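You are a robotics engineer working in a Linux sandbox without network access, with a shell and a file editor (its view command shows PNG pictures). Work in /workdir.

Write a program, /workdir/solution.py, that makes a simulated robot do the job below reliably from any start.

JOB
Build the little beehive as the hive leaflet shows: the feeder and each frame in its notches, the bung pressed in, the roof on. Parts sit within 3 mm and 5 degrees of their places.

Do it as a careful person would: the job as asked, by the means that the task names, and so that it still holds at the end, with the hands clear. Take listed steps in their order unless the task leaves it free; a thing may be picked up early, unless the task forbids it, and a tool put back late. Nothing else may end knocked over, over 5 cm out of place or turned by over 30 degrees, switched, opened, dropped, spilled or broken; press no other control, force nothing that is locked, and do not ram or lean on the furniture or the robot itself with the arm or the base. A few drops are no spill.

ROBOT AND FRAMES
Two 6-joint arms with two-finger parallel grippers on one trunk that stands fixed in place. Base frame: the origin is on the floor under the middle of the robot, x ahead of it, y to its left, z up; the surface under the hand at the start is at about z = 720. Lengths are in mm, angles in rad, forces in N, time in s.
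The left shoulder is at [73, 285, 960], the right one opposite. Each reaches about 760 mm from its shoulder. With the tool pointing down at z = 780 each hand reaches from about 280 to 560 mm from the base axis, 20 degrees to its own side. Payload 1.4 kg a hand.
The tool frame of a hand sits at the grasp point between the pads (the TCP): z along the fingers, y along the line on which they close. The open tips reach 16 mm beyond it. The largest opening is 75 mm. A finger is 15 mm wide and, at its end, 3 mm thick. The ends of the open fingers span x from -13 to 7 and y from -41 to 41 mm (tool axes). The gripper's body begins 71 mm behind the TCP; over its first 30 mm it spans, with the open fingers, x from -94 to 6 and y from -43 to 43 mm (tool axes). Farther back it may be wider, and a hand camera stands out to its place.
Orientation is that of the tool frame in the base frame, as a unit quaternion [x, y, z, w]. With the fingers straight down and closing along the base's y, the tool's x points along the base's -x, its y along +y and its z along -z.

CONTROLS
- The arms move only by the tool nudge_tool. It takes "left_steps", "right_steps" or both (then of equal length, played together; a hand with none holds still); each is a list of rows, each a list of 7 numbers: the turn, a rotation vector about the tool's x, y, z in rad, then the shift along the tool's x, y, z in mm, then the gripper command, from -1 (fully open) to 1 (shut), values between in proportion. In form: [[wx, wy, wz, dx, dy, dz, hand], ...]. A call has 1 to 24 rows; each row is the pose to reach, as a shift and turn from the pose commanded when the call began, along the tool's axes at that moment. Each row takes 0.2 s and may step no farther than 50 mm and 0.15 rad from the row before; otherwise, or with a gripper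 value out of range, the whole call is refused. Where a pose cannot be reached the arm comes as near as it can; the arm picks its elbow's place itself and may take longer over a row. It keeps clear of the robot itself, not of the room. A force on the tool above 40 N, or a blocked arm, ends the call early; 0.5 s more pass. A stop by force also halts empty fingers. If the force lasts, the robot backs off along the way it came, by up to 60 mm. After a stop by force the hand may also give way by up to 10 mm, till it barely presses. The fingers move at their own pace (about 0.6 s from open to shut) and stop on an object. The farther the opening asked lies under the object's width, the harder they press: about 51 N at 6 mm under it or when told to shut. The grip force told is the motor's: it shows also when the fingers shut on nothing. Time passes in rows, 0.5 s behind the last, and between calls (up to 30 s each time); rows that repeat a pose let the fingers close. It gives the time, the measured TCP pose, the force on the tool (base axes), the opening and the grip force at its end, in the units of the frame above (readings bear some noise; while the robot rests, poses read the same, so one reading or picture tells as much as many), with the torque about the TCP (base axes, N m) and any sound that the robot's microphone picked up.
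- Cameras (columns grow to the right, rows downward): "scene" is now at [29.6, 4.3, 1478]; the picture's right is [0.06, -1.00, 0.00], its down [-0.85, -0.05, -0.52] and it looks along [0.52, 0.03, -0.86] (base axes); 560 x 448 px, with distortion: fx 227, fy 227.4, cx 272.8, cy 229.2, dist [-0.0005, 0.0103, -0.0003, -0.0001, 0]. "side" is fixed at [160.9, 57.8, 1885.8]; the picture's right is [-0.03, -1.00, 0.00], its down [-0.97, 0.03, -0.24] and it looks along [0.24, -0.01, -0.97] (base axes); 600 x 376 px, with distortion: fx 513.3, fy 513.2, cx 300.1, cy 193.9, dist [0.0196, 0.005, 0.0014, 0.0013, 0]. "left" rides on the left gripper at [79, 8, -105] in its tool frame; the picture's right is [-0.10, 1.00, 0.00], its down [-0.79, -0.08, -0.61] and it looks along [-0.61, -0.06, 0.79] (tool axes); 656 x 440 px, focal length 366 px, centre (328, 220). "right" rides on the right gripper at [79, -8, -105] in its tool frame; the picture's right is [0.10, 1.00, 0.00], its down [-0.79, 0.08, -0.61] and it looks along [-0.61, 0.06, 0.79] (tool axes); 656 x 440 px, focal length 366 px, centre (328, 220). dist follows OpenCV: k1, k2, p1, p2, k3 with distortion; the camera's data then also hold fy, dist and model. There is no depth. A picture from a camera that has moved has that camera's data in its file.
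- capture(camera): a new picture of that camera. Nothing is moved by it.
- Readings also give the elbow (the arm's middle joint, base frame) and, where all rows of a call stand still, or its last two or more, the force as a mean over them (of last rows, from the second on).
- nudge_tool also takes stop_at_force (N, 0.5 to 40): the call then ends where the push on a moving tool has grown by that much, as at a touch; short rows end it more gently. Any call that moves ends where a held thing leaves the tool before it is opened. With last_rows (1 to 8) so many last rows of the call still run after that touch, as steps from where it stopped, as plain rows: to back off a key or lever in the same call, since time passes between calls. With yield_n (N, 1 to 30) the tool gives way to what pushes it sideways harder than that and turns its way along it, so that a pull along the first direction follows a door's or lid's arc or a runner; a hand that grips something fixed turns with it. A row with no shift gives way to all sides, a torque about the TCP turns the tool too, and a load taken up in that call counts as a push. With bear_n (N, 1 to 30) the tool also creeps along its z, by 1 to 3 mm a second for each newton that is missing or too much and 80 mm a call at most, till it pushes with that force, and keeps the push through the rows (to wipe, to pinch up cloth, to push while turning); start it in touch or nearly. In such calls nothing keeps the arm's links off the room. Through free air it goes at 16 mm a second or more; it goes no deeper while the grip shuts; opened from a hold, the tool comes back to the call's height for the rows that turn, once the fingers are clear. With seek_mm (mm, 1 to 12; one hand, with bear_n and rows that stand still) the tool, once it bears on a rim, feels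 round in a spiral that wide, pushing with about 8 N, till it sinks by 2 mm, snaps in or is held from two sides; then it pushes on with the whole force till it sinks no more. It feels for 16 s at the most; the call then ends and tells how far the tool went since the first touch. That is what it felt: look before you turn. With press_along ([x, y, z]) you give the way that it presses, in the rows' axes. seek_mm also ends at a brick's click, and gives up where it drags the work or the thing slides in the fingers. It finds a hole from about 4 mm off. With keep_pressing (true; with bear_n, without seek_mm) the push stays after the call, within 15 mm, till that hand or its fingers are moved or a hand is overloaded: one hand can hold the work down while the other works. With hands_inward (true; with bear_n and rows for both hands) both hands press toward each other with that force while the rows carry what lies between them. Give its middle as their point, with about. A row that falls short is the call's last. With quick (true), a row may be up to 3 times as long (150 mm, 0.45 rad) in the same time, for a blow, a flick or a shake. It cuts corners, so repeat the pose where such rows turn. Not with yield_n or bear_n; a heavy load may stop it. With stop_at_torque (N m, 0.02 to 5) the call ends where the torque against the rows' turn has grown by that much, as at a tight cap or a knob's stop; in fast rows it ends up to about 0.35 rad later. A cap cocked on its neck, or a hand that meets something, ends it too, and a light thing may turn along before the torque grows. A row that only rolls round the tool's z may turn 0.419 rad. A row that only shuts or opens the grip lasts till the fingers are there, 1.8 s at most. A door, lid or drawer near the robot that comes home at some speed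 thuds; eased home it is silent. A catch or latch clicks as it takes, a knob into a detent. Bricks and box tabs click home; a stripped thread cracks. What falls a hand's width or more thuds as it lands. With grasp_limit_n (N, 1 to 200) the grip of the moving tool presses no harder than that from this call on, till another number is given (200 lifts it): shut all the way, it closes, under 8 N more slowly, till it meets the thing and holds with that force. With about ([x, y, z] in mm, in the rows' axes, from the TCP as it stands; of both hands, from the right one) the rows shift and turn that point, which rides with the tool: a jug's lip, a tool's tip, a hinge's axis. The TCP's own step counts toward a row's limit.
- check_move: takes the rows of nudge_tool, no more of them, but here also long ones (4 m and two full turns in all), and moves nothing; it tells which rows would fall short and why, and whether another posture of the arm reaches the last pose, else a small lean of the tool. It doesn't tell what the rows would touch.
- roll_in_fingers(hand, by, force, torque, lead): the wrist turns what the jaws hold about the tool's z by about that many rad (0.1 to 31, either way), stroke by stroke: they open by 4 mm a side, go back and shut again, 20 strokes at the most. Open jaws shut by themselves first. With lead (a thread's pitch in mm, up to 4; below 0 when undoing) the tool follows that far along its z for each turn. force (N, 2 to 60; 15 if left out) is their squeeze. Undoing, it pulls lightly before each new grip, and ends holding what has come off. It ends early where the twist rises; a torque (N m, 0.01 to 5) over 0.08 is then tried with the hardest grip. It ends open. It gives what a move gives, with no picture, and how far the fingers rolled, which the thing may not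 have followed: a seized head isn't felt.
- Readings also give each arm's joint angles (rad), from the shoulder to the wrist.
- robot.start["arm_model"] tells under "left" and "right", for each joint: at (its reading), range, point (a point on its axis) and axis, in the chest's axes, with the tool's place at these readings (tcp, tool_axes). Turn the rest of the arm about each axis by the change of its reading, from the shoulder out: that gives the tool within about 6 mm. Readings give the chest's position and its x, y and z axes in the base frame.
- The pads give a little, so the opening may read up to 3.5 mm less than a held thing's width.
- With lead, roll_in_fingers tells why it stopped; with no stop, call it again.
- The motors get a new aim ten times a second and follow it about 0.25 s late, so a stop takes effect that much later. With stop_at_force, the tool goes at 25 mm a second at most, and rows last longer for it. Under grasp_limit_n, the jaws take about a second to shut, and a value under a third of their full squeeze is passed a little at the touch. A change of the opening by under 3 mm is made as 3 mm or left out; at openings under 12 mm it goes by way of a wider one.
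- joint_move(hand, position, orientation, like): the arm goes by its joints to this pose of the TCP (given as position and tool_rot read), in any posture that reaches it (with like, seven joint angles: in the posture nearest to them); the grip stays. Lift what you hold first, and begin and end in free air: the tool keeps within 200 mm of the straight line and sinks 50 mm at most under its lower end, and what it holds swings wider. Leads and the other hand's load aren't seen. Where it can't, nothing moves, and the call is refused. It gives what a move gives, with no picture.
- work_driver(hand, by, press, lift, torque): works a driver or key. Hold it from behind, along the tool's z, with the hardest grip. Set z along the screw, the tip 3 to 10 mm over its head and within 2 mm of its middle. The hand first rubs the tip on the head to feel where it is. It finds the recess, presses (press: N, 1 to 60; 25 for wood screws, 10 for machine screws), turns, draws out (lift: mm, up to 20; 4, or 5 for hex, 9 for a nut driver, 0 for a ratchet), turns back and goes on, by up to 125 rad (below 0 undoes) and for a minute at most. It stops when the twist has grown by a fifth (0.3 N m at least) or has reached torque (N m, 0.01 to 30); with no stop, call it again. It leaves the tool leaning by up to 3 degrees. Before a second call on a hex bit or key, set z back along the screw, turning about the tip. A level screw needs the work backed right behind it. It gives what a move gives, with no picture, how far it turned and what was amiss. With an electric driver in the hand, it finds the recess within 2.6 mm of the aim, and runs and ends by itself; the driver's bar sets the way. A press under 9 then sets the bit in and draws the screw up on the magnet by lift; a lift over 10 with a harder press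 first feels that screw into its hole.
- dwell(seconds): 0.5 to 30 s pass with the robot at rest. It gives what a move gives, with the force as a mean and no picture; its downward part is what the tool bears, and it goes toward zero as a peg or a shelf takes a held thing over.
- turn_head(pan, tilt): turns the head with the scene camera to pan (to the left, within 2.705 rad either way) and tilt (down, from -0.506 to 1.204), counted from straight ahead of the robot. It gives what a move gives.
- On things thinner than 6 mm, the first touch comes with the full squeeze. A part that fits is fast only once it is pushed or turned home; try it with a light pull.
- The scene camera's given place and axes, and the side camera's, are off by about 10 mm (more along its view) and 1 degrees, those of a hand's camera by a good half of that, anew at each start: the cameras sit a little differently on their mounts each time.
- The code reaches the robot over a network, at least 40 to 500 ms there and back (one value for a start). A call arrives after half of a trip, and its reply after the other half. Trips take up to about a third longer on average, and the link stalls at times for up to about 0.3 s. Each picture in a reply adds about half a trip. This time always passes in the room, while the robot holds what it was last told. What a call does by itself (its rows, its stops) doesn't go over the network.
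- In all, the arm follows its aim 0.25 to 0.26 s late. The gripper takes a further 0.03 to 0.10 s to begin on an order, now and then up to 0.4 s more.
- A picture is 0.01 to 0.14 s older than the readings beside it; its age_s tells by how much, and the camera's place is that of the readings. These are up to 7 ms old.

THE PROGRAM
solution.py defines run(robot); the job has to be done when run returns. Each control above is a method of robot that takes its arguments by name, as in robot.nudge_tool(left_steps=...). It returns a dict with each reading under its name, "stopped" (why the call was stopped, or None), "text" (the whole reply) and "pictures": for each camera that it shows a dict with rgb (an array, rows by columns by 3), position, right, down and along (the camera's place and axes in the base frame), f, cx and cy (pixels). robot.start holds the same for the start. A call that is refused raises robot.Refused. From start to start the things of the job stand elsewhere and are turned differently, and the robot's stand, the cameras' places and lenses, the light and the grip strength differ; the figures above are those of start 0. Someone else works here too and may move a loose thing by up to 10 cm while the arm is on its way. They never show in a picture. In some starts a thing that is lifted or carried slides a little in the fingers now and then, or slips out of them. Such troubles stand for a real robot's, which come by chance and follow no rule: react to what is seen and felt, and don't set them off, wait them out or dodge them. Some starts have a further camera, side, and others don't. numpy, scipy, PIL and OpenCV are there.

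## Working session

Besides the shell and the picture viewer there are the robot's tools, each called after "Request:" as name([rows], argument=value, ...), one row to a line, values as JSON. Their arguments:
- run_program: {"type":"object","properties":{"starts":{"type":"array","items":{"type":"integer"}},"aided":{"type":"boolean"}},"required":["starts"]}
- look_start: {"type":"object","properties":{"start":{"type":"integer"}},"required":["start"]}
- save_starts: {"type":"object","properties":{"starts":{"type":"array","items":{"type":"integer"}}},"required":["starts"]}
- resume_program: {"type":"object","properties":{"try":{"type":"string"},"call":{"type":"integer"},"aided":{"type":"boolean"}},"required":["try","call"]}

Start 0 reads:
t: 0.0
left_position: [274.3, 12.9, 984.2]
left_tool_rot: [0.001, 1.0, -0.004, 0.005]
left_force: [0.0, 0.0, 1.3]
left_wrist_torque: [0.02, -0.02, -0.01]
left_width: 74.9
left_grasp_force: 0.1
left_joint angles: [0.84, 0.44, 0.0, 1.267, 1.421, 1.573, 0.836]
left_elbow: [147.9, 201.0, 1199.0]
right_position: [286.5, -270.3, 1022.5]
right_tool_rot: [0.0, 1.0, 0.001, -0.003]
right_force: [-0.1, 0.1, -0.8]
right_wrist_torque: [0.01, 0.03, 0.04]
right_width: 74.9
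right_grasp_force: 0.0
right_joint angles: [0.108, 0.017, 0.0, 1.641, 1.491, 1.567, 0.108]
right_elbow: [84.0, -297.0, 1224.0]
chest position: [-0.0, 0.2, 960.0]
chest axes: [[1.0, 0.0, 0.0], [0.0, 1.0, 0.0], [0.0, 0.0, 1.0]]
head pan, tilt: [0.058, 1.028]
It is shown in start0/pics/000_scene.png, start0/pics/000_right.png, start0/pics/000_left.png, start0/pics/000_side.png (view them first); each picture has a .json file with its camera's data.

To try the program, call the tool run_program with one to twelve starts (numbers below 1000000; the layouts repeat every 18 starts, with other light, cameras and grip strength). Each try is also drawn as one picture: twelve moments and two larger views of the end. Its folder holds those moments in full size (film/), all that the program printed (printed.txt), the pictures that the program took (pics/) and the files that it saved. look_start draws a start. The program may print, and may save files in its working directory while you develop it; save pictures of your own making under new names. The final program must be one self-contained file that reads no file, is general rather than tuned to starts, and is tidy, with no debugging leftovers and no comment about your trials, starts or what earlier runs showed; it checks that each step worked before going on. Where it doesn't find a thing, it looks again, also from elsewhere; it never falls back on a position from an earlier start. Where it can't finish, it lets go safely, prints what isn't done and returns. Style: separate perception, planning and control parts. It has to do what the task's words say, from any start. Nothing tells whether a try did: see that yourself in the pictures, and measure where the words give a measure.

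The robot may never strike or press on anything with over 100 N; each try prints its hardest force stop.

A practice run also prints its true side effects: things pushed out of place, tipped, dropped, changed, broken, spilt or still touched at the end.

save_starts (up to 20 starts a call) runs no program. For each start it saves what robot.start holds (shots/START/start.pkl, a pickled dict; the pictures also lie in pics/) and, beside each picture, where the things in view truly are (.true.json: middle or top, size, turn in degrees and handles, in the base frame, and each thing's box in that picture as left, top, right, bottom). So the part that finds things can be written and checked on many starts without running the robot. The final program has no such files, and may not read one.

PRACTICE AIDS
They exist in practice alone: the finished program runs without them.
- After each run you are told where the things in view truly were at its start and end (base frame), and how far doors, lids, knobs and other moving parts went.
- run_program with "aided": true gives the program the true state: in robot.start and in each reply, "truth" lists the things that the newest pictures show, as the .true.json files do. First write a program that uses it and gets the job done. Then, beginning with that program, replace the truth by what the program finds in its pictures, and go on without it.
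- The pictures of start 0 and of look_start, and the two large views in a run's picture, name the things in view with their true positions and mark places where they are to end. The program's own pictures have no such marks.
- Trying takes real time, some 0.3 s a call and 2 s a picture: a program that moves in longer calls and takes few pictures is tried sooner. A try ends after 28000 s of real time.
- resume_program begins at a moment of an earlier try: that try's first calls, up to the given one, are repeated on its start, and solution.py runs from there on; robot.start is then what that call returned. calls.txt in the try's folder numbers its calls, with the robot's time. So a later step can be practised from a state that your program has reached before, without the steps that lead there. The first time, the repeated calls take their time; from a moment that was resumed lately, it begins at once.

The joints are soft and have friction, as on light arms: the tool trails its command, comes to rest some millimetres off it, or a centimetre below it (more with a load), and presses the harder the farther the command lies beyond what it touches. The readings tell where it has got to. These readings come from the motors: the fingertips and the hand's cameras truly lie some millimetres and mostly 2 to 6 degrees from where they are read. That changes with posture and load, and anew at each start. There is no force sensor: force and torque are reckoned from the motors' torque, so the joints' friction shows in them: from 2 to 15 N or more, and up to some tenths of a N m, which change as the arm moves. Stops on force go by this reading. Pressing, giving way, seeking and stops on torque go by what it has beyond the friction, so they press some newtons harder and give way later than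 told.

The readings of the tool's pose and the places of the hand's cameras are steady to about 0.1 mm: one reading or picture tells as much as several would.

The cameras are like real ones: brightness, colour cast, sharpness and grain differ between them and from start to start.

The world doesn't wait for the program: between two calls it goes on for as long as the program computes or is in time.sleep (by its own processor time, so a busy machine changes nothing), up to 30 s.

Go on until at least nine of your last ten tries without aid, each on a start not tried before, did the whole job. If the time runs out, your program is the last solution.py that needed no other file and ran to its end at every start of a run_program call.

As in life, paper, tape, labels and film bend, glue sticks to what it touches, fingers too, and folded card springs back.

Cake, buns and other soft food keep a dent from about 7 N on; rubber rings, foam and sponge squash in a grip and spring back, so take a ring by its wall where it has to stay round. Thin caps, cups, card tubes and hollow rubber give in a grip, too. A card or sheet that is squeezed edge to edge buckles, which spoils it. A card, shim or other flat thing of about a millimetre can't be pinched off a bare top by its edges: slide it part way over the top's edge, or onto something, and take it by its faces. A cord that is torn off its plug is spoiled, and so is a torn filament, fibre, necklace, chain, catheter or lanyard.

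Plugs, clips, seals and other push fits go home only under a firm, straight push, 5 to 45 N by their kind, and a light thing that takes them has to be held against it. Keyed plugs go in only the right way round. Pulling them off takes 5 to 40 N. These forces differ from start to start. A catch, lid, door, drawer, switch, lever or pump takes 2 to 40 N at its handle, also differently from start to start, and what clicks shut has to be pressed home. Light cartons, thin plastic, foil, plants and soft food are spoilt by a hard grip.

```bash
cd /workdir; ls -laR . | head -50; cat start0/pics/*.json; nproc; free -g; python3 -V; python3 -c "import cv2, scipy, numpy; print(cv2.__version__, scipy.__version__, numpy.__version__)"; pip list 2>/dev/null | head -60
```

```text
.:
total 16
drwxr-xr-x  4 agent agent 4096 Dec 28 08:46 .
drwxr-xr-x 22 root  root  4096 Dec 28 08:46 ..
drwxr-xr-x  2 agent agent 4096 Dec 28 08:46 pics
drwxr-xr-x  3 agent agent 4096 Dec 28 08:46 start0

./pics:
total 8
drwxr-xr-x 2 agent agent 4096 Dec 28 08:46 .
drwxr-xr-x 4 agent agent 4096 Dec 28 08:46 ..

./start0:
total 12
drwxr-xr-x 3 agent agent 4096 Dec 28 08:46 .
drwxr-xr-x 4 agent agent 4096 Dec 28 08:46 ..
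drwxr-xr-x 2 agent agent 4096 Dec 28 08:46 pics

./start0/pics:
total 1516
drwxr-xr-x 2 agent agent   4096 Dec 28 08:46 .
drwxr-xr-x 3 agent agent   4096 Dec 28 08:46 ..
-rw-r--r-- 1 agent agent    195 Jan  1  1970 000_left.json
-rw-r--r-- 1 agent agent 362970 Jan  1  1970 000_left.png
-rw-r--r-- 1 agent agent    193 Jan  1  1970 000_right.json
-rw-r--r-- 1 agent agent 418223 Jan  1  1970 000_right.png
-rw-r--r-- 1 agent agent    272 Jan  1  1970 000_scene.json
-rw-r--r-- 1 agent agent 436183 Jan  1  1970 000_scene.png
-rw-r--r-- 1 agent agent    272 Jan  1  1970 000_side.json
-rw-r--r-- 1 agent agent 299739 Jan  1  1970 000_side.png
{"position": [194.4, 20.9, 1088.5], "right": [0.0998, 0.995, -0.0087], "down": [0.7804, -0.0729, 0.621], "along": [0.6172, -0.0687, -0.7838], "f": 366.1, "cx": 328.0, "cy": 220.0, "age_s": 0.111}{"position": [208.4, -278.0, 1127.3], "right": [-0.0967, 0.9953, 0.0015], "down": [0.7908, 0.0759, 0.6073], "along": [0.6044, 0.06, -0.7944], "f": 366.1, "cx": 328.0, "cy": 220.0, "age_s": 0.1}{"position": [29.6, 4.3, 1478.0], "right": [0.0575, -0.9983, 0.0], "down": [-0.8546, -0.0492, -0.5169], "along": [0.5161, 0.0297, -0.856], "f": 227.0, "cx": 272.8, "cy": 229.2, "fy": 227.4, "dist": [-0.0005, 0.0103, -0.0003, -0.0001, 0], "model": "radial", "age_s": 0.095}{"position": [160.9, 57.8, 1885.8], "right": [-0.0349, -0.9994, 0.0], "down": [-0.9698, 0.0339, -0.2414], "along": [0.2413, -0.0084, -0.9704], "f": 513.3, "cx": 300.1, "cy": 193.9, "fy": 513.2, "dist": [0.0196, 0.005, 0.0014, 0.0013, 0], "model": "radial", "age_s": 0.099}2
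               total        used        free      shared  buff/cache   available
Mem:               3           0           3           0           0           3
Swap:              0           0           0
Python 3.13.15
4.12.0 1.16.1 2.3.5
```

View /workdir/start0/pics/000_scene.png

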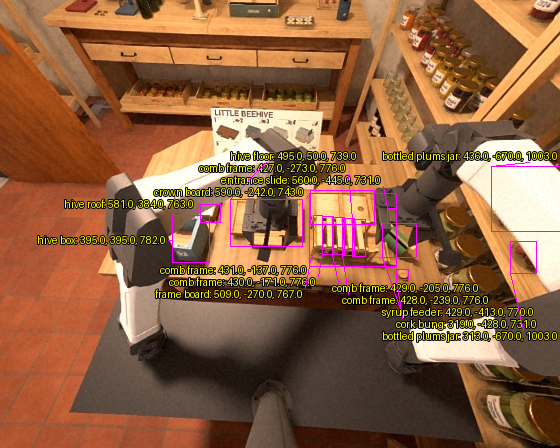

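View /workdir/start0/pics/000_right.png

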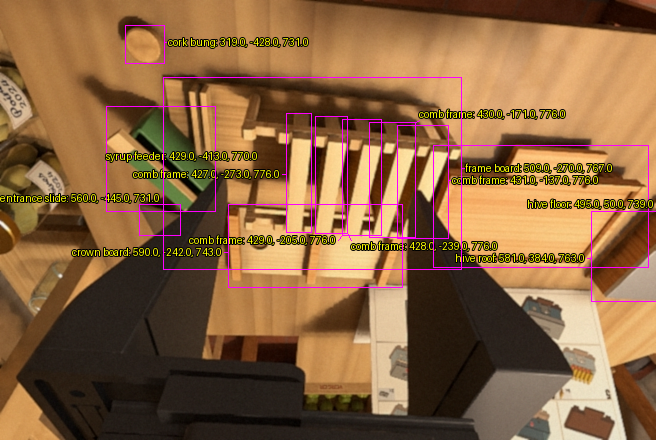

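View /workdir/start0/pics/000_left.png

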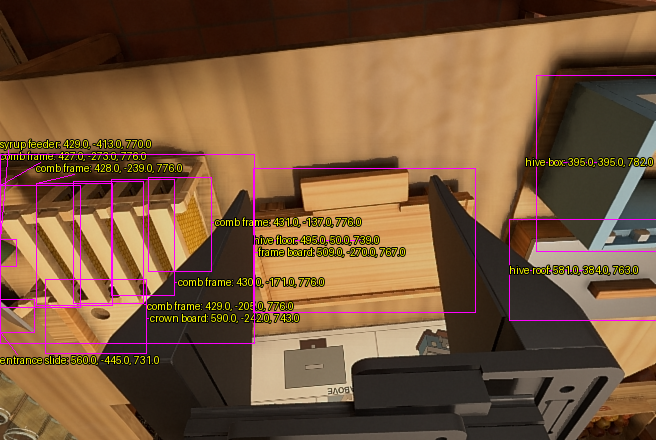

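View /workdir/start0/pics/000_side.png

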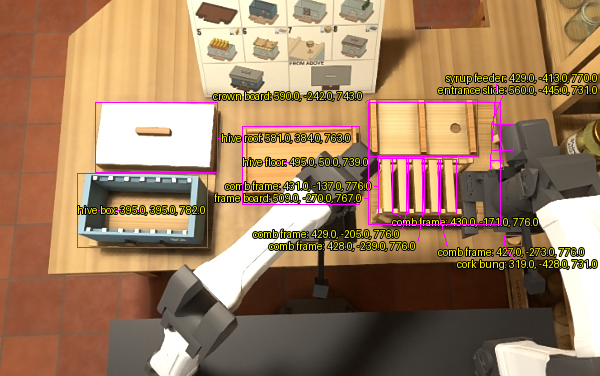

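Request:
save_starts(starts=[0,1,2,3,4,5,6,7,8,9,10,11,12,13,14,15,16,17])

```text
shots/0: start.pkl, pics/000_scene.true.json, pics/000_right.true.json, pics/000_left.true.json, pics/000_side.true.json
shots/1: start.pkl, pics/000_scene.true.json, pics/000_right.true.json, pics/000_left.true.json, pics/000_side.true.json
shots/2: start.pkl, pics/000_scene.true.json, pics/000_right.true.json, pics/000_left.true.json, pics/000_side.true.json
shots/3: start.pkl, pics/000_scene.true.json, pics/000_right.true.json, pics/000_left.true.json, pics/000_side.true.json
shots/4: start.pkl, pics/000_scene.true.json, pics/000_right.true.json, pics/000_left.true.json, pics/000_side.true.json
shots/5: start.pkl, pics/000_scene.true.json, pics/000_right.true.json, pics/000_left.true.json, pics/000_side.true.json
shots/6: start.pkl, pics/000_scene.true.json, pics/000_right.true.json, pics/000_left.true.json, pics/000_side.true.json
shots/7: start.pkl, pics/000_scene.true.json, pics/000_right.true.json, pics/000_left.true.json, pics/000_side.true.json
shots/8: start.pkl, pics/000_scene.true.json, pics/000_right.true.json, pics/000_left.true.json, pics/000_side.true.json
shots/9: start.pkl, pics/000_scene.true.json, pics/000_right.true.json, pics/000_left.true.json, pics/000_side.true.json
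shots/10: start.pkl, pics/000_scene.true.json, pics/000_right.true.json, pics/000_left.true.json, pics/000_side.true.json
shots/11: start.pkl, pics/000_scene.true.json, pics/000_right.true.json, pics/000_left.true.json, pics/000_side.true.json
shots/12: start.pkl, pics/000_scene.true.json, pics/000_right.true.json, pics/000_left.true.json, pics/000_side.true.json
shots/13: start.pkl, pics/000_scene.true.json, pics/000_right.true.json, pics/000_left.true.json, pics/000_side.true.json
shots/14: start.pkl, pics/000_scene.true.json, pics/000_right.true.json, pics/000_left.true.json, pics/000_side.true.json
shots/15: start.pkl, pics/000_scene.true.json, pics/000_right.true.json, pics/000_left.true.json, pics/000_side.true.json
shots/16: start.pkl, pics/000_scene.true.json, pics/000_right.true.json, pics/000_left.true.json, pics/000_side.true.json
shots/17: start.pkl, pics/000_scene.true.json, pics/000_right.true.json, pics/000_left.true.json, pics/000_side.true.json
```

```bash
cd /workdir; ls -R shots/0 shots/1; cat shots/0/pics/000_scene.true.json; echo; python3 -c "
import pickle
d=pickle.load(open('shots/0/start.pkl','rb'))
for k,v in d.items():
    if k=='pictures':
        for c,p in v.items(): print(c,{a:(b if a!='rgb' else b.shape) for a,b in p.items()})
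    else: print(k,':',v)
"
```

```text
shots/0:
pics
start.pkl

shots/0/pics:
000_left.json
000_left.png
000_left.true.json
000_right.json
000_right.png
000_right.true.json
000_scene.json
000_scene.png
000_scene.true.json
000_side.json
000_side.png
000_side.true.json

shots/1:
pics
start.pkl

shots/1/pics:
000_left.json
000_left.png
000_left.true.json
000_right.json
000_right.png
000_right.true.json
000_scene.json
000_scene.png
000_scene.true.json
000_side.json
000_side.png
000_side.true.json
{"time_s": 0.0, "things": [{"name": "hive box", "centre": [395.0, 395.0, 782.0], "size": [244.0, 142.0, 105.0], "yaw": -93.0, "tilt": 0, "foot_top_z": [730.0, 835.0], "box": [172, 215, 209, 262]}, {"name": "entrance slide", "centre": [560.0, -445.0, 731.0], "size": [66.0, 24.0, 76.0], "yaw": -170.0, "tilt": 62, "foot_top_z": [702.0, 760.0], "box": [387, 208, 396, 223]}, {"name": "comb frame", "centre": [431.0, -137.0, 776.0], "size": [18.0, 119.0, 81.0], "yaw": -92.0, "tilt": 0, "foot_top_z": [736.0, 817.0], "box": [313, 215, 322, 253]}, {"name": "comb frame", "centre": [430.0, -171.0, 776.0], "size": [18.0, 119.0, 81.0], "yaw": -92.0, "tilt": 0, "foot_top_z": [736.0, 817.0], "box": [322, 216, 333, 254]}, {"name": "comb frame", "centre": [429.0, -205.0, 776.0], "size": [18.0, 119.0, 81.0], "yaw": -92.0, "tilt": 0, "foot_top_z": [736.0, 817.0], "box": [332, 217, 344, 254]}, {"name": "comb frame", "centre": [428.0, -239.0, 776.0], "size": [18.0, 119.0, 81.0], "yaw": -92.0, "tilt": 0, "foot_top_z": [736.0, 817.0], "box": [342, 218, 354, 255]}, {"name": "comb frame", "centre": [427.0, -273.0, 776.0], "size": [18.0, 119.0, 81.0], "yaw": -92.0, "tilt": 0, "foot_top_z": [736.0, 817.0], "box": [352, 219, 365, 256]}, {"name": "syrup feeder", "centre": [429.0, -413.0, 770.0], "size": [24.0,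 119.0, 81.0], "yaw": -54.0, "tilt": 0, "foot_top_z": [730.0, 811.0], "box": [382, 223, 416, 257]}, {"name": "crown board", "centre": [590.0, -242.0, 743.0], "size": [244.0, 133.0, 26.0], "yaw": -92.0, "tilt": 0, "foot_top_z": [730.0, 756.0], "box": [310, 190, 374, 224]}, {"name": "hive roof", "centre": [581.0, 384.0, 763.0], "size": [264.0, 153.0, 66.0], "yaw": -93.0, "tilt": 0, "foot_top_z": [730.0, 796.0], "box": [200, 204, 220, 222]}, {"name": "cork bung", "centre": [319.0, -428.0, 731.0], "size": [32.0, 32.0, 23.0], "yaw": 175.0, "tilt": 0, "foot_top_z": [720.0, 743.0], "box": [396, 269, 408, 279]}, {"name": "hive floor", "centre": [495.0, 50.0, 739.0], "size": [266.0, 194.0, 38.0], "yaw": -90.0, "tilt": 0, "foot_top_z": [720.0, 758.0], "box": [230, 199, 302, 246]}, {"name": "frame board", "centre": [509.0, -270.0, 767.0], "size": [310.0, 300.0, 95.0], "yaw": -92.0, "tilt": 0, "foot_top_z": [720.0, 815.0], "box": [309, 193, 396, 266]}, {"name": "bottled plums jar", "centre": [313.0, -670.0, 1003.0], "size": [98.0, 98.0, 166.0], "yaw": -176.0, "tilt": 0, "foot_top_z": [920.0, 1086.0], "box": [510, 241, 536, 273]}, {"name": "bottled plums jar", "centre": [436.0, -670.0, 1003.0], "size": [98.0, 98.0, 166.0], "yaw": 168.0, "tilt": 0, "foot_top_z": [920.0, 1086.0], "box": [491, 166, 567, 231]}]}
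stopped : None
text : t: 0.0
left_position: [274.3, 12.9, 984.2]
left_tool_rot: [0.001, 1.0, -0.004, 0.005]
left_force: [0.0, 0.0, 1.3]
left_wrist_torque: [0.02, -0.02, -0.01]
left_width: 74.9
left_grasp_force: 0.1
left_joint angles: [0.84, 0.44, 0.0, 1.267, 1.421, 1.573, 0.836]
left_elbow: [147.9, 201.0, 1199.0]
right_position: [286.5, -270.3, 1022.5]
right_tool_rot: [0.0, 1.0, 0.001, -0.003]
right_force: [-0.1, 0.1, -0.8]
right_wrist_torque: [0.01, 0.03, 0.04]
right_width: 74.9
right_grasp_force: 0.0
right_joint angles: [0.108, 0.017, 0.0, 1.641, 1.491, 1.567, 0.108]
right_elbow: [84.0, -297.0, 1224.0]
chest position: [-0.0, 0.2, 960.0]
chest axes: [[1.0, 0.0, 0.0], [0.0, 1.0, 0.0], [0.0, 0.0, 1.0]]
head pan, tilt: [0.058, 1.028]
t : 0.0
left_position : [274.3, 12.9, 984.2]
left_tool_rot : [0.001, 1.0, -0.004, 0.005]
left_force : [0.0, 0.0, 1.3]
left_wrist_torque : [0.02, -0.02, -0.01]
left_width : 74.9
left_grasp_force : 0.1
left_joint angles : [0.84, 0.44, 0.0, 1.267, 1.421, 1.573, 0.836]
left_elbow : [147.9, 201.0, 1199.0]
right_position : [286.5, -270.3, 1022.5]
right_tool_rot : [0.0, 1.0, 0.001, -0.003]
right_force : [-0.1, 0.1, -0.8]
right_wrist_torque : [0.01, 0.03, 0.04]
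right_width : 74.9
right_grasp_force : 0.0
right_joint angles : [0.108, 0.017, 0.0, 1.641, 1.491, 1.567, 0.108]
right_elbow : [84.0, -297.0, 1224.0]
chest position : [-0.0, 0.2, 960.0]
chest axes : [[1.0, 0.0, 0.0], [0.0, 1.0, 0.0], [0.0, 0.0, 1.0]]
head pan, tilt : [0.058, 1.028]
scene {'position': array([  29.6,    4.3, 1478. ]), 'right': array([ 0.0575, -0.9983,  0.    ]), 'down': array([-0.8546, -0.0492, -0.5169]), 'along': array([ 0.5161,  0.0297, -0.856 ]), 'f': 227.0, 'cx': 272.8, 'cy': 229.2, 'fy': 227.4, 'dist': array([-0.0005,  0.0103, -0.0003, -0.0001,  0.    ]), 'model': 'radial', 'age_s': 0.095, 'rgb': (448, 560, 3)}
right {'position': array([ 208.4, -278. , 1127.3]), 'right': array([-0.0967,  0.9953,  0.0015]), 'down': array([0.7908, 0.0759, 0.6073]), 'along': array([ 0.6044,  0.06  , -0.7944]), 'f': 366.1, 'cx': 328.0, 'cy': 220.0, 'age_s': 0.1, 'rgb': (440, 656, 3)}
left {'position': array([ 194.4,   20.9, 1088.5]), 'right': array([ 0.0998,  0.995 , -0.0087]), 'down': array([ 0.7804, -0.0729,  0.621 ]), 'along': array([ 0.6172, -0.0687, -0.7838]), 'f': 366.1, 'cx': 328.0, 'cy': 220.0, 'age_s': 0.111, 'rgb': (440, 656, 3)}
side {'position': array([ 160.9,   57.8, 1885.8]), 'right': array([-0.0349, -0.9994,  0.    ]), 'down': array([-0.9698,  0.0339, -0.2414]), 'along': array([ 0.2413, -0.0084, -0.9704]), 'f': 513.3, 'cx': 300.1, 'cy': 193.9, 'fy': 513.2, 'dist': array([0.0196, 0.005 , 0.0014, 0.0013, 0.    ]), 'model': 'radial', 'age_s': 0.099, 'rgb': (376, 600, 3)}
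arm_model : {'left': {'at': [0.83898, 0.43982, 0.0, 1.26746, 1.4214, 1.57272, 0.83654], 'range': [[-2.58309, 3.01942], [-1.53589, 2.05949], [0.0, 0.0], [0.03491, 3.05433], [-1.53589, 1.53589], [0.03491, 3.10669], [-2.05949, 2.05949]], 'point': [[60.0, 300.0, -40.9], [73.3, 285.1, 0.0], [73.3, 285.1, 0.0], [148.5, 201.5, 238.9], [316.1, 14.8, 264.9], [343.2, -15.3, 191.4], [317.1, 13.8, 155.6]], 'axis': [[0.0, 0.0, -1.0], [0.744, 0.6682, 0.0], [0.0, 0.0, 0.0], [0.744, 0.6682, 0.0], [0.744, 0.6682, 0.0], [0.6682, -0.7439, 0.0127], [-0.0099, 0.0082, 0.9999]], 'slides': [False, False, False, False, False, False, False], 'tcp': [274.4, 12.9, 24.2], 'tool_axes': [[-0.9999, 0.0024, -0.0099], [0.0025, 1.0, -0.0082], [0.0099, -0.0082, -0.9999]]}, 'right': {'at': [0.10769, 0.0171, 0.0, 1.64009, 1.49069, 1.56783, 0.10838], 'range': [[-2.58309, 3.01942], [-1.53589, 2.05949], [0.0, 0.0], [0.03491, 3.05433], [-1.53589, 1.53589], [0.03491, 3.10669], [-2.05949, 2.05949]], 'point': [[60.0, -300.0, -40.9], [79.9, -297.8, 0.0], [79.9, -297.8, 0.0], [84.4, -297.3, 264.0], [332.2, -270.6, 302.6], [371.0, -266.4, 228.3], [331.5, -270.6, 193.3]], 'axis': [[0.0, 0.0, 1.0], [-0.1074, 0.9942, 0.0], [0.0, 0.0, 0.0], [-0.1074, 0.9942, 0.0], [-0.1074, 0.9942, 0.0], [-0.9942, -0.1074, 0.0065], [-0.0068, 0.0022, -1.0]], 'slides': [False, False, False, False, False, False, False], 'tcp': [286.6, -270.2, 62.6], 'tool_axes': [[-1.0, 0.0008, 0.0068], [0.0008, 1.0, 0.0022], [-0.0068, 0.0022, -1.0]]}}
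```

```bash
cd /workdir; mkdir -p v; cat > tools_m.py <<'E'
import cv2, numpy as np
def montage(imgs, cols, labels=None, scale=1):
    h=max(i.shape[0] for i in imgs); w=max(i.shape[1] for i in imgs)
    rows=(len(imgs)+cols-1)//cols
    M=np.zeros((rows*h,cols*w,3),np.uint8)
    for k,i in enumerate(imgs):
        i=i.copy()
        if labels: cv2.putText(i,str(labels[k]),(4,18),0,0.6,(0,255,255),2)
        M[k//cols*h:k//cols*h+i.shape[0],k%cols*w:k%cols*w+i.shape[1]]=i
    if scale!=1: M=cv2.resize(M,None,fx=scale,fy=scale,interpolation=cv2.INTER_AREA if scale<1 else cv2.INTER_CUBIC)
    return M
E
python3 -c "
import pickle,json,glob
from tools_m import *
S=[pickle.load(open(f'shots/{i}/start.pkl','rb')) for i in range(18)]
for i,d in enumerate(S):
    print(i,{c:(p['rgb'].shape,round(p['f'])) for c,p in d['pictures'].items()}, d['left_position'],d['right_position'],d['chest position'],d['head pan, tilt'])
for j in range(3):
  cv2.imwrite(f'v/scene{j}.png',montage([S[i]['pictures']['scene']['rgb'][...,::-1] for i in range(j*6,j*6+6)],3,range(j*6,j*6+6)))
  cv2.imwrite(f'v/side{j}.png',montage([S[i]['pictures']['side']['rgb'][...,::-1] for i in range(j*6,j*6+6)],3,range(j*6,j*6+6)))
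for i in range(18):
    T={}
    for f in glob.glob(f'shots/{i}/pics/*.true.json'):
        for t in json.load(open(f))['things']:
            T[(t['name'],tuple(t['centre']))]=t
    print('--',i)
    for k in sorted(T):
        t=T[k]; print('  ',t['name'],t['centre'],t['size'],t['yaw'],t['tilt'],t['foot_top_z'], {a:b for a,b in t.items() if a not in ('name','centre','size','yaw','tilt','foot_top_z','box')} or '')
" > v/truth.txt; head -90 v/truth.txt
```

```text
0 {'scene': ((448, 560, 3), 227), 'right': ((440, 656, 3), 366), 'left': ((440, 656, 3), 366), 'side': ((376, 600, 3), 513)} [274.3, 12.9, 984.2] [286.5, -270.3, 1022.5] [-0.0, 0.2, 960.0] [0.058, 1.028]
1 {'scene': ((448, 560, 3), 222), 'right': ((440, 656, 3), 366), 'left': ((440, 656, 3), 366), 'side': ((376, 600, 3), 513)} [272.5, 26.8, 991.8] [193.2, -523.7, 996.6] [0.1, -0.0, 960.0] [-0.077, 1.037]
2 {'scene': ((448, 560, 3), 224), 'right': ((440, 656, 3), 366), 'left': ((440, 656, 3), 366), 'side': ((376, 600, 3), 513)} [326.2, 77.7, 951.3] [359.3, -254.1, 952.1] [0.1, 0.1, 960.0] [0.021, 0.956]
3 {'scene': ((448, 560, 3), 218), 'right': ((440, 656, 3), 366), 'left': ((440, 656, 3), 366), 'side': ((376, 600, 3), 439)} [267.5, 52.8, 953.0] [314.2, -285.3, 952.0] [-0.2, 0.1, 960.0] [0.143, 0.955]
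4 {'scene': ((448, 560, 3), 270), 'right': ((440, 656, 3), 366), 'left': ((440, 656, 3), 366), 'side': ((376, 600, 3), 475)} [269.7, 30.6, 956.6] [372.4, -282.6, 951.3] [0.2, 0.0, 960.0] [0.143, 1.054]
5 {'scene': ((448, 560, 3), 221), 'right': ((440, 656, 3), 366), 'left': ((440, 656, 3), 366), 'side': ((376, 600, 3), 513)} [271.6, 32.3, 952.8] [350.0, -318.9, 951.8] [0.1, 0.0, 959.9] [-0.052, 1.028]
6 {'scene': ((448, 560, 3), 282), 'right': ((440, 656, 3), 366), 'left': ((440, 656, 3), 366), 'side': ((376, 600, 3), 347)} [322.6, 82.8, 952.8] [292.2, -267.4, 1006.9] [-0.1, 0.0, 960.1] [0.127, 1.065]
7 {'scene': ((448, 560, 3), 251), 'right': ((440, 656, 3), 366), 'left': ((440, 656, 3), 366), 'side': ((376, 600, 3), 415)} [271.9, 15.3, 953.1] [316.1, -289.2, 952.0] [0.1, 0.0, 959.8] [-0.08, 1.077]
8 {'scene': ((448, 560, 3), 228), 'right': ((440, 656, 3), 366), 'left': ((440, 656, 3), 366), 'side': ((376, 600, 3), 379)} [268.5, 47.4, 952.8] [218.6, -507.2, 951.2] [0.0, -0.0, 960.1] [0.072, 1.201]
9 {'scene': ((448, 560, 3), 246), 'right': ((440, 656, 3), 366), 'left': ((440, 656, 3), 366), 'side': ((376, 600, 3), 455)} [325.3, 73.4, 953.1] [312.9, -242.0, 952.0] [0.1, 0.2, 960.0] [0.035, 0.993]
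10 {'scene': ((448, 560, 3), 242), 'right': ((440, 656, 3), 366), 'left': ((440, 656, 3), 366), 'side': ((376, 600, 3), 451)} [272.3, 27.9, 981.0] [343.9, -250.1, 1004.2] [0.1, 0.0, 959.8] [-0.031, 1.052]
11 {'scene': ((448, 560, 3), 233), 'right': ((440, 656, 3), 366), 'left': ((440, 656, 3), 366), 'side': ((376, 600, 3), 429)} [271.5, -27.2, 953.6] [260.2, -334.6, 999.5] [-0.1, -0.1, 960.1] [-0.009, 1.051]
12 {'scene': ((448, 560, 3), 292), 'right': ((440, 656, 3), 366), 'left': ((440, 656, 3), 366), 'side': ((376, 600, 3), 396)} [273.8, 5.1, 953.3] [298.1, -258.1, 1015.1] [-0.0, -0.1, 960.0] [0.119, 1.145]
13 {'scene': ((448, 560, 3), 255), 'right': ((440, 656, 3), 366), 'left': ((440, 656, 3), 366), 'side': ((376, 600, 3), 401)} [272.5, 29.6, 953.0] [313.4, -309.5, 952.3] [-0.1, -0.1, 960.2] [0.077, 1.124]
14 {'scene': ((448, 560, 3), 266), 'right': ((440, 656, 3), 366), 'left': ((440, 656, 3), 366), 'side': ((376, 600, 3), 283)} [274.1, 8.7, 952.9] [310.9, -242.6, 952.0] [0.3, 0.2, 960.0] [0.04, 1.086]
15 {'scene': ((448, 560, 3), 240), 'right': ((440, 656, 3), 366), 'left': ((440, 656, 3), 366), 'side': ((376, 600, 3), 513)} [273.6, -0.6, 982.9] [338.9, -343.3, 951.7] [0.1, 0.0, 959.8] [-0.023, 1.079]
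16 {'scene': ((448, 560, 3), 261), 'right': ((440, 656, 3), 366), 'left': ((440, 656, 3), 366), 'side': ((376, 600, 3), 469)} [269.5, 38.7, 990.3] [328.2, -216.3, 994.4] [0.0, 0.1, 960.0] [0.068, 1.068]
17 {'scene': ((448, 560, 3), 284), 'right': ((440, 656, 3), 366), 'left': ((440, 656, 3), 366), 'side': ((376, 600, 3), 513)} [273.2, 13.8, 953.1] [261.9, -584.6, 952.3] [0.1, -0.0, 960.0] [0.04, 1.04]
-- 0
   bottled plums jar [313.0, -670.0, 1003.0] [98.0, 98.0, 166.0] -176.0 0 [920.0, 1086.0] 
   bottled plums jar [436.0, -670.0, 1003.0] [98.0, 98.0, 166.0] 168.0 0 [920.0, 1086.0] 
   comb frame [427.0, -273.0, 776.0] [18.0, 119.0, 81.0] -92.0 0 [736.0, 817.0] 
   comb frame [428.0, -239.0, 776.0] [18.0, 119.0, 81.0] -92.0 0 [736.0, 817.0] 
   comb frame [429.0, -205.0, 776.0] [18.0, 119.0, 81.0] -92.0 0 [736.0, 817.0] 
   comb frame [430.0, -171.0, 776.0] [18.0, 119.0, 81.0] -92.0 0 [736.0, 817.0] 
   comb frame [431.0, -137.0, 776.0] [18.0, 119.0, 81.0] -92.0 0 [736.0, 817.0] 
   cork bung [319.0, -428.0, 731.0] [32.0, 32.0, 23.0] 175.0 0 [720.0, 743.0] 
   crown board [590.0, -242.0, 743.0] [244.0, 133.0, 26.0] -92.0 0 [730.0, 756.0] 
   entrance slide [560.0, -445.0, 731.0] [66.0, 24.0, 76.0] -170.0 62 [702.0, 760.0] 
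   frame board [509.0, -270.0, 767.0] [310.0, 300.0, 95.0] -92.0 0 [720.0, 815.0] 
   hive box [395.0, 395.0, 782.0] [244.0, 142.0, 105.0] -93.0 0 [730.0, 835.0] 
   hive floor [495.0, 50.0, 739.0] [266.0, 194.0, 38.0] -90.0 0 [720.0, 758.0] 
   hive roof [581.0, 384.0, 763.0] [264.0, 153.0, 66.0] -93.0 0 [730.0, 796.0] 
   syrup feeder [429.0, -413.0, 770.0] [24.0, 119.0, 81.0] -54.0 0 [730.0, 811.0] 
-- 1
   bottled pears jar [243.0, -725.0, 683.0] [98.0, 98.0, 166.0] -155.0 0 [600.0, 766.0] 
   bottled plums jar [363.0, -720.0, 1003.0] [98.0, 98.0, 166.0] -176.0 0 [920.0, 1086.0] 
   bottled plums jar [486.0, -720.0, 1003.0] [98.0, 98.0, 166.0] 168.0 0 [920.0, 1086.0] 
   bottled ratatouille jar [122.0, -721.0, 1003.0] [98.0, 98.0, 166.0] -166.0 0 [920.0, 1086.0] 
   comb frame [458.0, -326.0, 776.0] [18.0, 119.0, 81.0] -90.0 0 [736.0, 817.0] 
   comb frame [458.0, -292.0, 776.0] [18.0, 119.0, 81.0] -90.0 0 [736.0, 817.0] 
   comb frame [458.0, -258.0, 776.0] [18.0, 119.0, 81.0] -90.0 0 [736.0, 817.0] 
   comb frame [458.0, -224.0, 776.0] [18.0, 119.0, 81.0] -90.0 0 [736.0, 817.0] 
   comb frame [458.0, -190.0, 776.0] [18.0, 119.0, 81.0] -90.0 0 [736.0, 817.0] 
   cork bung [356.0, -493.0, 731.0] [32.0, 32.0, 23.0] -112.0 0 [720.0, 743.0] 
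   crown board [620.0, -290.0, 743.0] [244.0, 133.0, 26.0] -90.0 0 [730.0, 756.0] 
   entrance slide [463.0, -539.0, 725.0] [66.0, 24.0, 76.0] 79.0 71 [701.0, 749.0] 
   hive box [450.0, 330.0, 782.0] [244.0, 142.0, 105.0] -87.0 0 [730.0, 835.0] 
   hive floor [545.0, 0.0, 739.0] [266.0, 194.0, 38.0] -90.0 0 [720.0, 758.0] 
   hive roof [718.0, 397.0, 762.0] [264.0, 153.0, 66.0] 51.0 4 [720.0, 804.0] 
   syrup feeder [480.0, -453.0, 770.0] [24.0, 119.0, 81.0] 117.0 0 [730.0, 811.0] 
-- 2
   bottled plums jar [363.0, -670.0, 1003.0] [98.0, 98.0, 166.0] -176.0 0 [920.0, 1086.0] 
   bottled plums jar [486.0, -670.0, 1003.0] [98.0, 98.0, 166.0] 168.0 0 [920.0, 1086.0] 
   comb frame [458.0, -276.0, 776.0] [18.0, 119.0, 81.0] -90.0 0 [736.0, 817.0] 
   comb frame [458.0, -242.0, 776.0] [18.0, 119.0, 81.0] -90.0 0 [736.0, 817.0] 
   comb frame [458.0, -208.0, 776.0] [18.0, 119.0, 81.0] -90.0 0 [736.0, 817.0] 
   comb frame [458.0, -174.0, 776.0] [18.0, 119.0, 81.0] -90.0 0 [736.0, 817.0] 
   comb frame [458.0, -140.0, 776.0] [18.0, 119.0, 81.0] -90.0 0 [736.0, 817.0] 
   cork bung [364.0, -180.0, 731.0] [32.0, 32.0, 23.0] -71.0 0 [720.0, 743.0] 
   crown board [631.0, -308.0, 743.0] [244.0, 133.0, 26.0] 101.0 0 [730.0, 756.0] 
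   entrance slide [378.0, -392.0, 741.0] [66.0, 24.0, 76.0] -89.0 103 [720.0, 761.0] 
   frame board [540.0, -270.0, 767.0] [310.0, 300.0, 95.0] -90.0 0 [720.0, 815.0] 
   hive box [424.0, 361.0, 782.0] [244.0, 142.0, 105.0] -85.0 0 [730.0, 835.0] 
   hive box board [520.0, 370.0, 725.0] [280.0, 340.0, 10.0] -85.0 0 [720.0, 730.0] 
   hive floor [545.0, 50.0, 739.0] [266.0, 194.0, 38.0] -90.0 0 [720.0, 758.0] 
   hive roof [610.0, 379.0, 763.0] [264.0, 153.0, 66.0] -85.0 0 [730.0, 796.0] 
   syrup feeder [458.0, -455.0, 760.0] [24.0, 119.0, 81.0] -100.0 0 [720.0, 801.0] 
-- 3
   bottled plums jar [336.0, -670.0, 1003.0] [98.0, 98.0, 166.0] 168.0 0 [920.0, 1086.0] 
   comb frame [333.0, -265.0, 776.0] [18.0, 119.0, 81.0] -91.0 0 [736.0, 817.0] 
   comb frame [333.0, -231.0, 776.0] [18.0, 119.0, 81.0] -91.0 0 [736.0, 817.0] 
   comb frame [333.0, -197.0, 776.0] [18.0, 119.0, 81.0] -91.0 0 [736.0, 817.0] 
   comb frame [334.0, -163.0, 776.0] [18.0, 119.0, 81.0] -91.0 0 [736.0, 817.0] 
   comb frame [334.0, -129.0, 776.0] [18.0, 119.0, 81.0] -91.0 0 [736.0, 817.0] 
   cork bung [242.0, -464.0, 731.0] [32.0, 32.0, 23.0] 63.0 0 [720.0, 743.0] 
   crown board [495.0, -230.0, 743.0] [244.0, 133.0, 26.0] -91.0 0 [730.0, 756.0] 
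   entrance slide [419.0, -412.0, 728.0] [66.0, 24.0, 76.0] -3.0 80 [710.0, 747.0] 
   frame board [415.0, -260.0, 767.0] [310.0, 300.0, 95.0] -91.0 0 [720.0, 815.0] 
   hive box [305.0, 473.0, 782.0] [244.0, 142.0, 105.0] 73.0 0 [730.0, 835.0] 
   hive box board [388.0, 375.0, 725.0] [280.0, 340.0, 10.0] -91.0 0 [720.0, 730.0] 
   hive floor [395.0, 50.0, 739.0] [266.0, 194.0, 38.0] -90.0 0 [720.0, 758.0] 
   hive leaflet [688.0, 33.0, 853.0] [420.0, 193.0, 265.0] -91.0 0 [720.0, 985.0] 
   hive roof [555.0, 420.0, 760.0] [264.0, 153.0, 66.0] 94.0 4 [720.0, 801.0] 
   syrup feeder [332.0, -299.0, 776.0] [24.0, 119.0, 81.0] -91.0 0 [736.0, 817.0] 
-- 4
   comb frame [440.0, -131.0, 776.0] [18.0, 119.0, 81.0] -89.0 0 [736.0, 817.0] 
   comb frame [441.0, -199.0, 776.0] [18.0, 119.0, 81.0] -89.0 0 [736.0, 817.0] 
   comb frame [441.0, -165.0, 776.0] [18.0, 119.0, 81.0] -89.0 0 [736.0, 817.0] 
   comb frame [442.0, -267.0, 776.0] [18.0, 119.0, 81.0] -89.0 0 [736.0, 817.0] 
```

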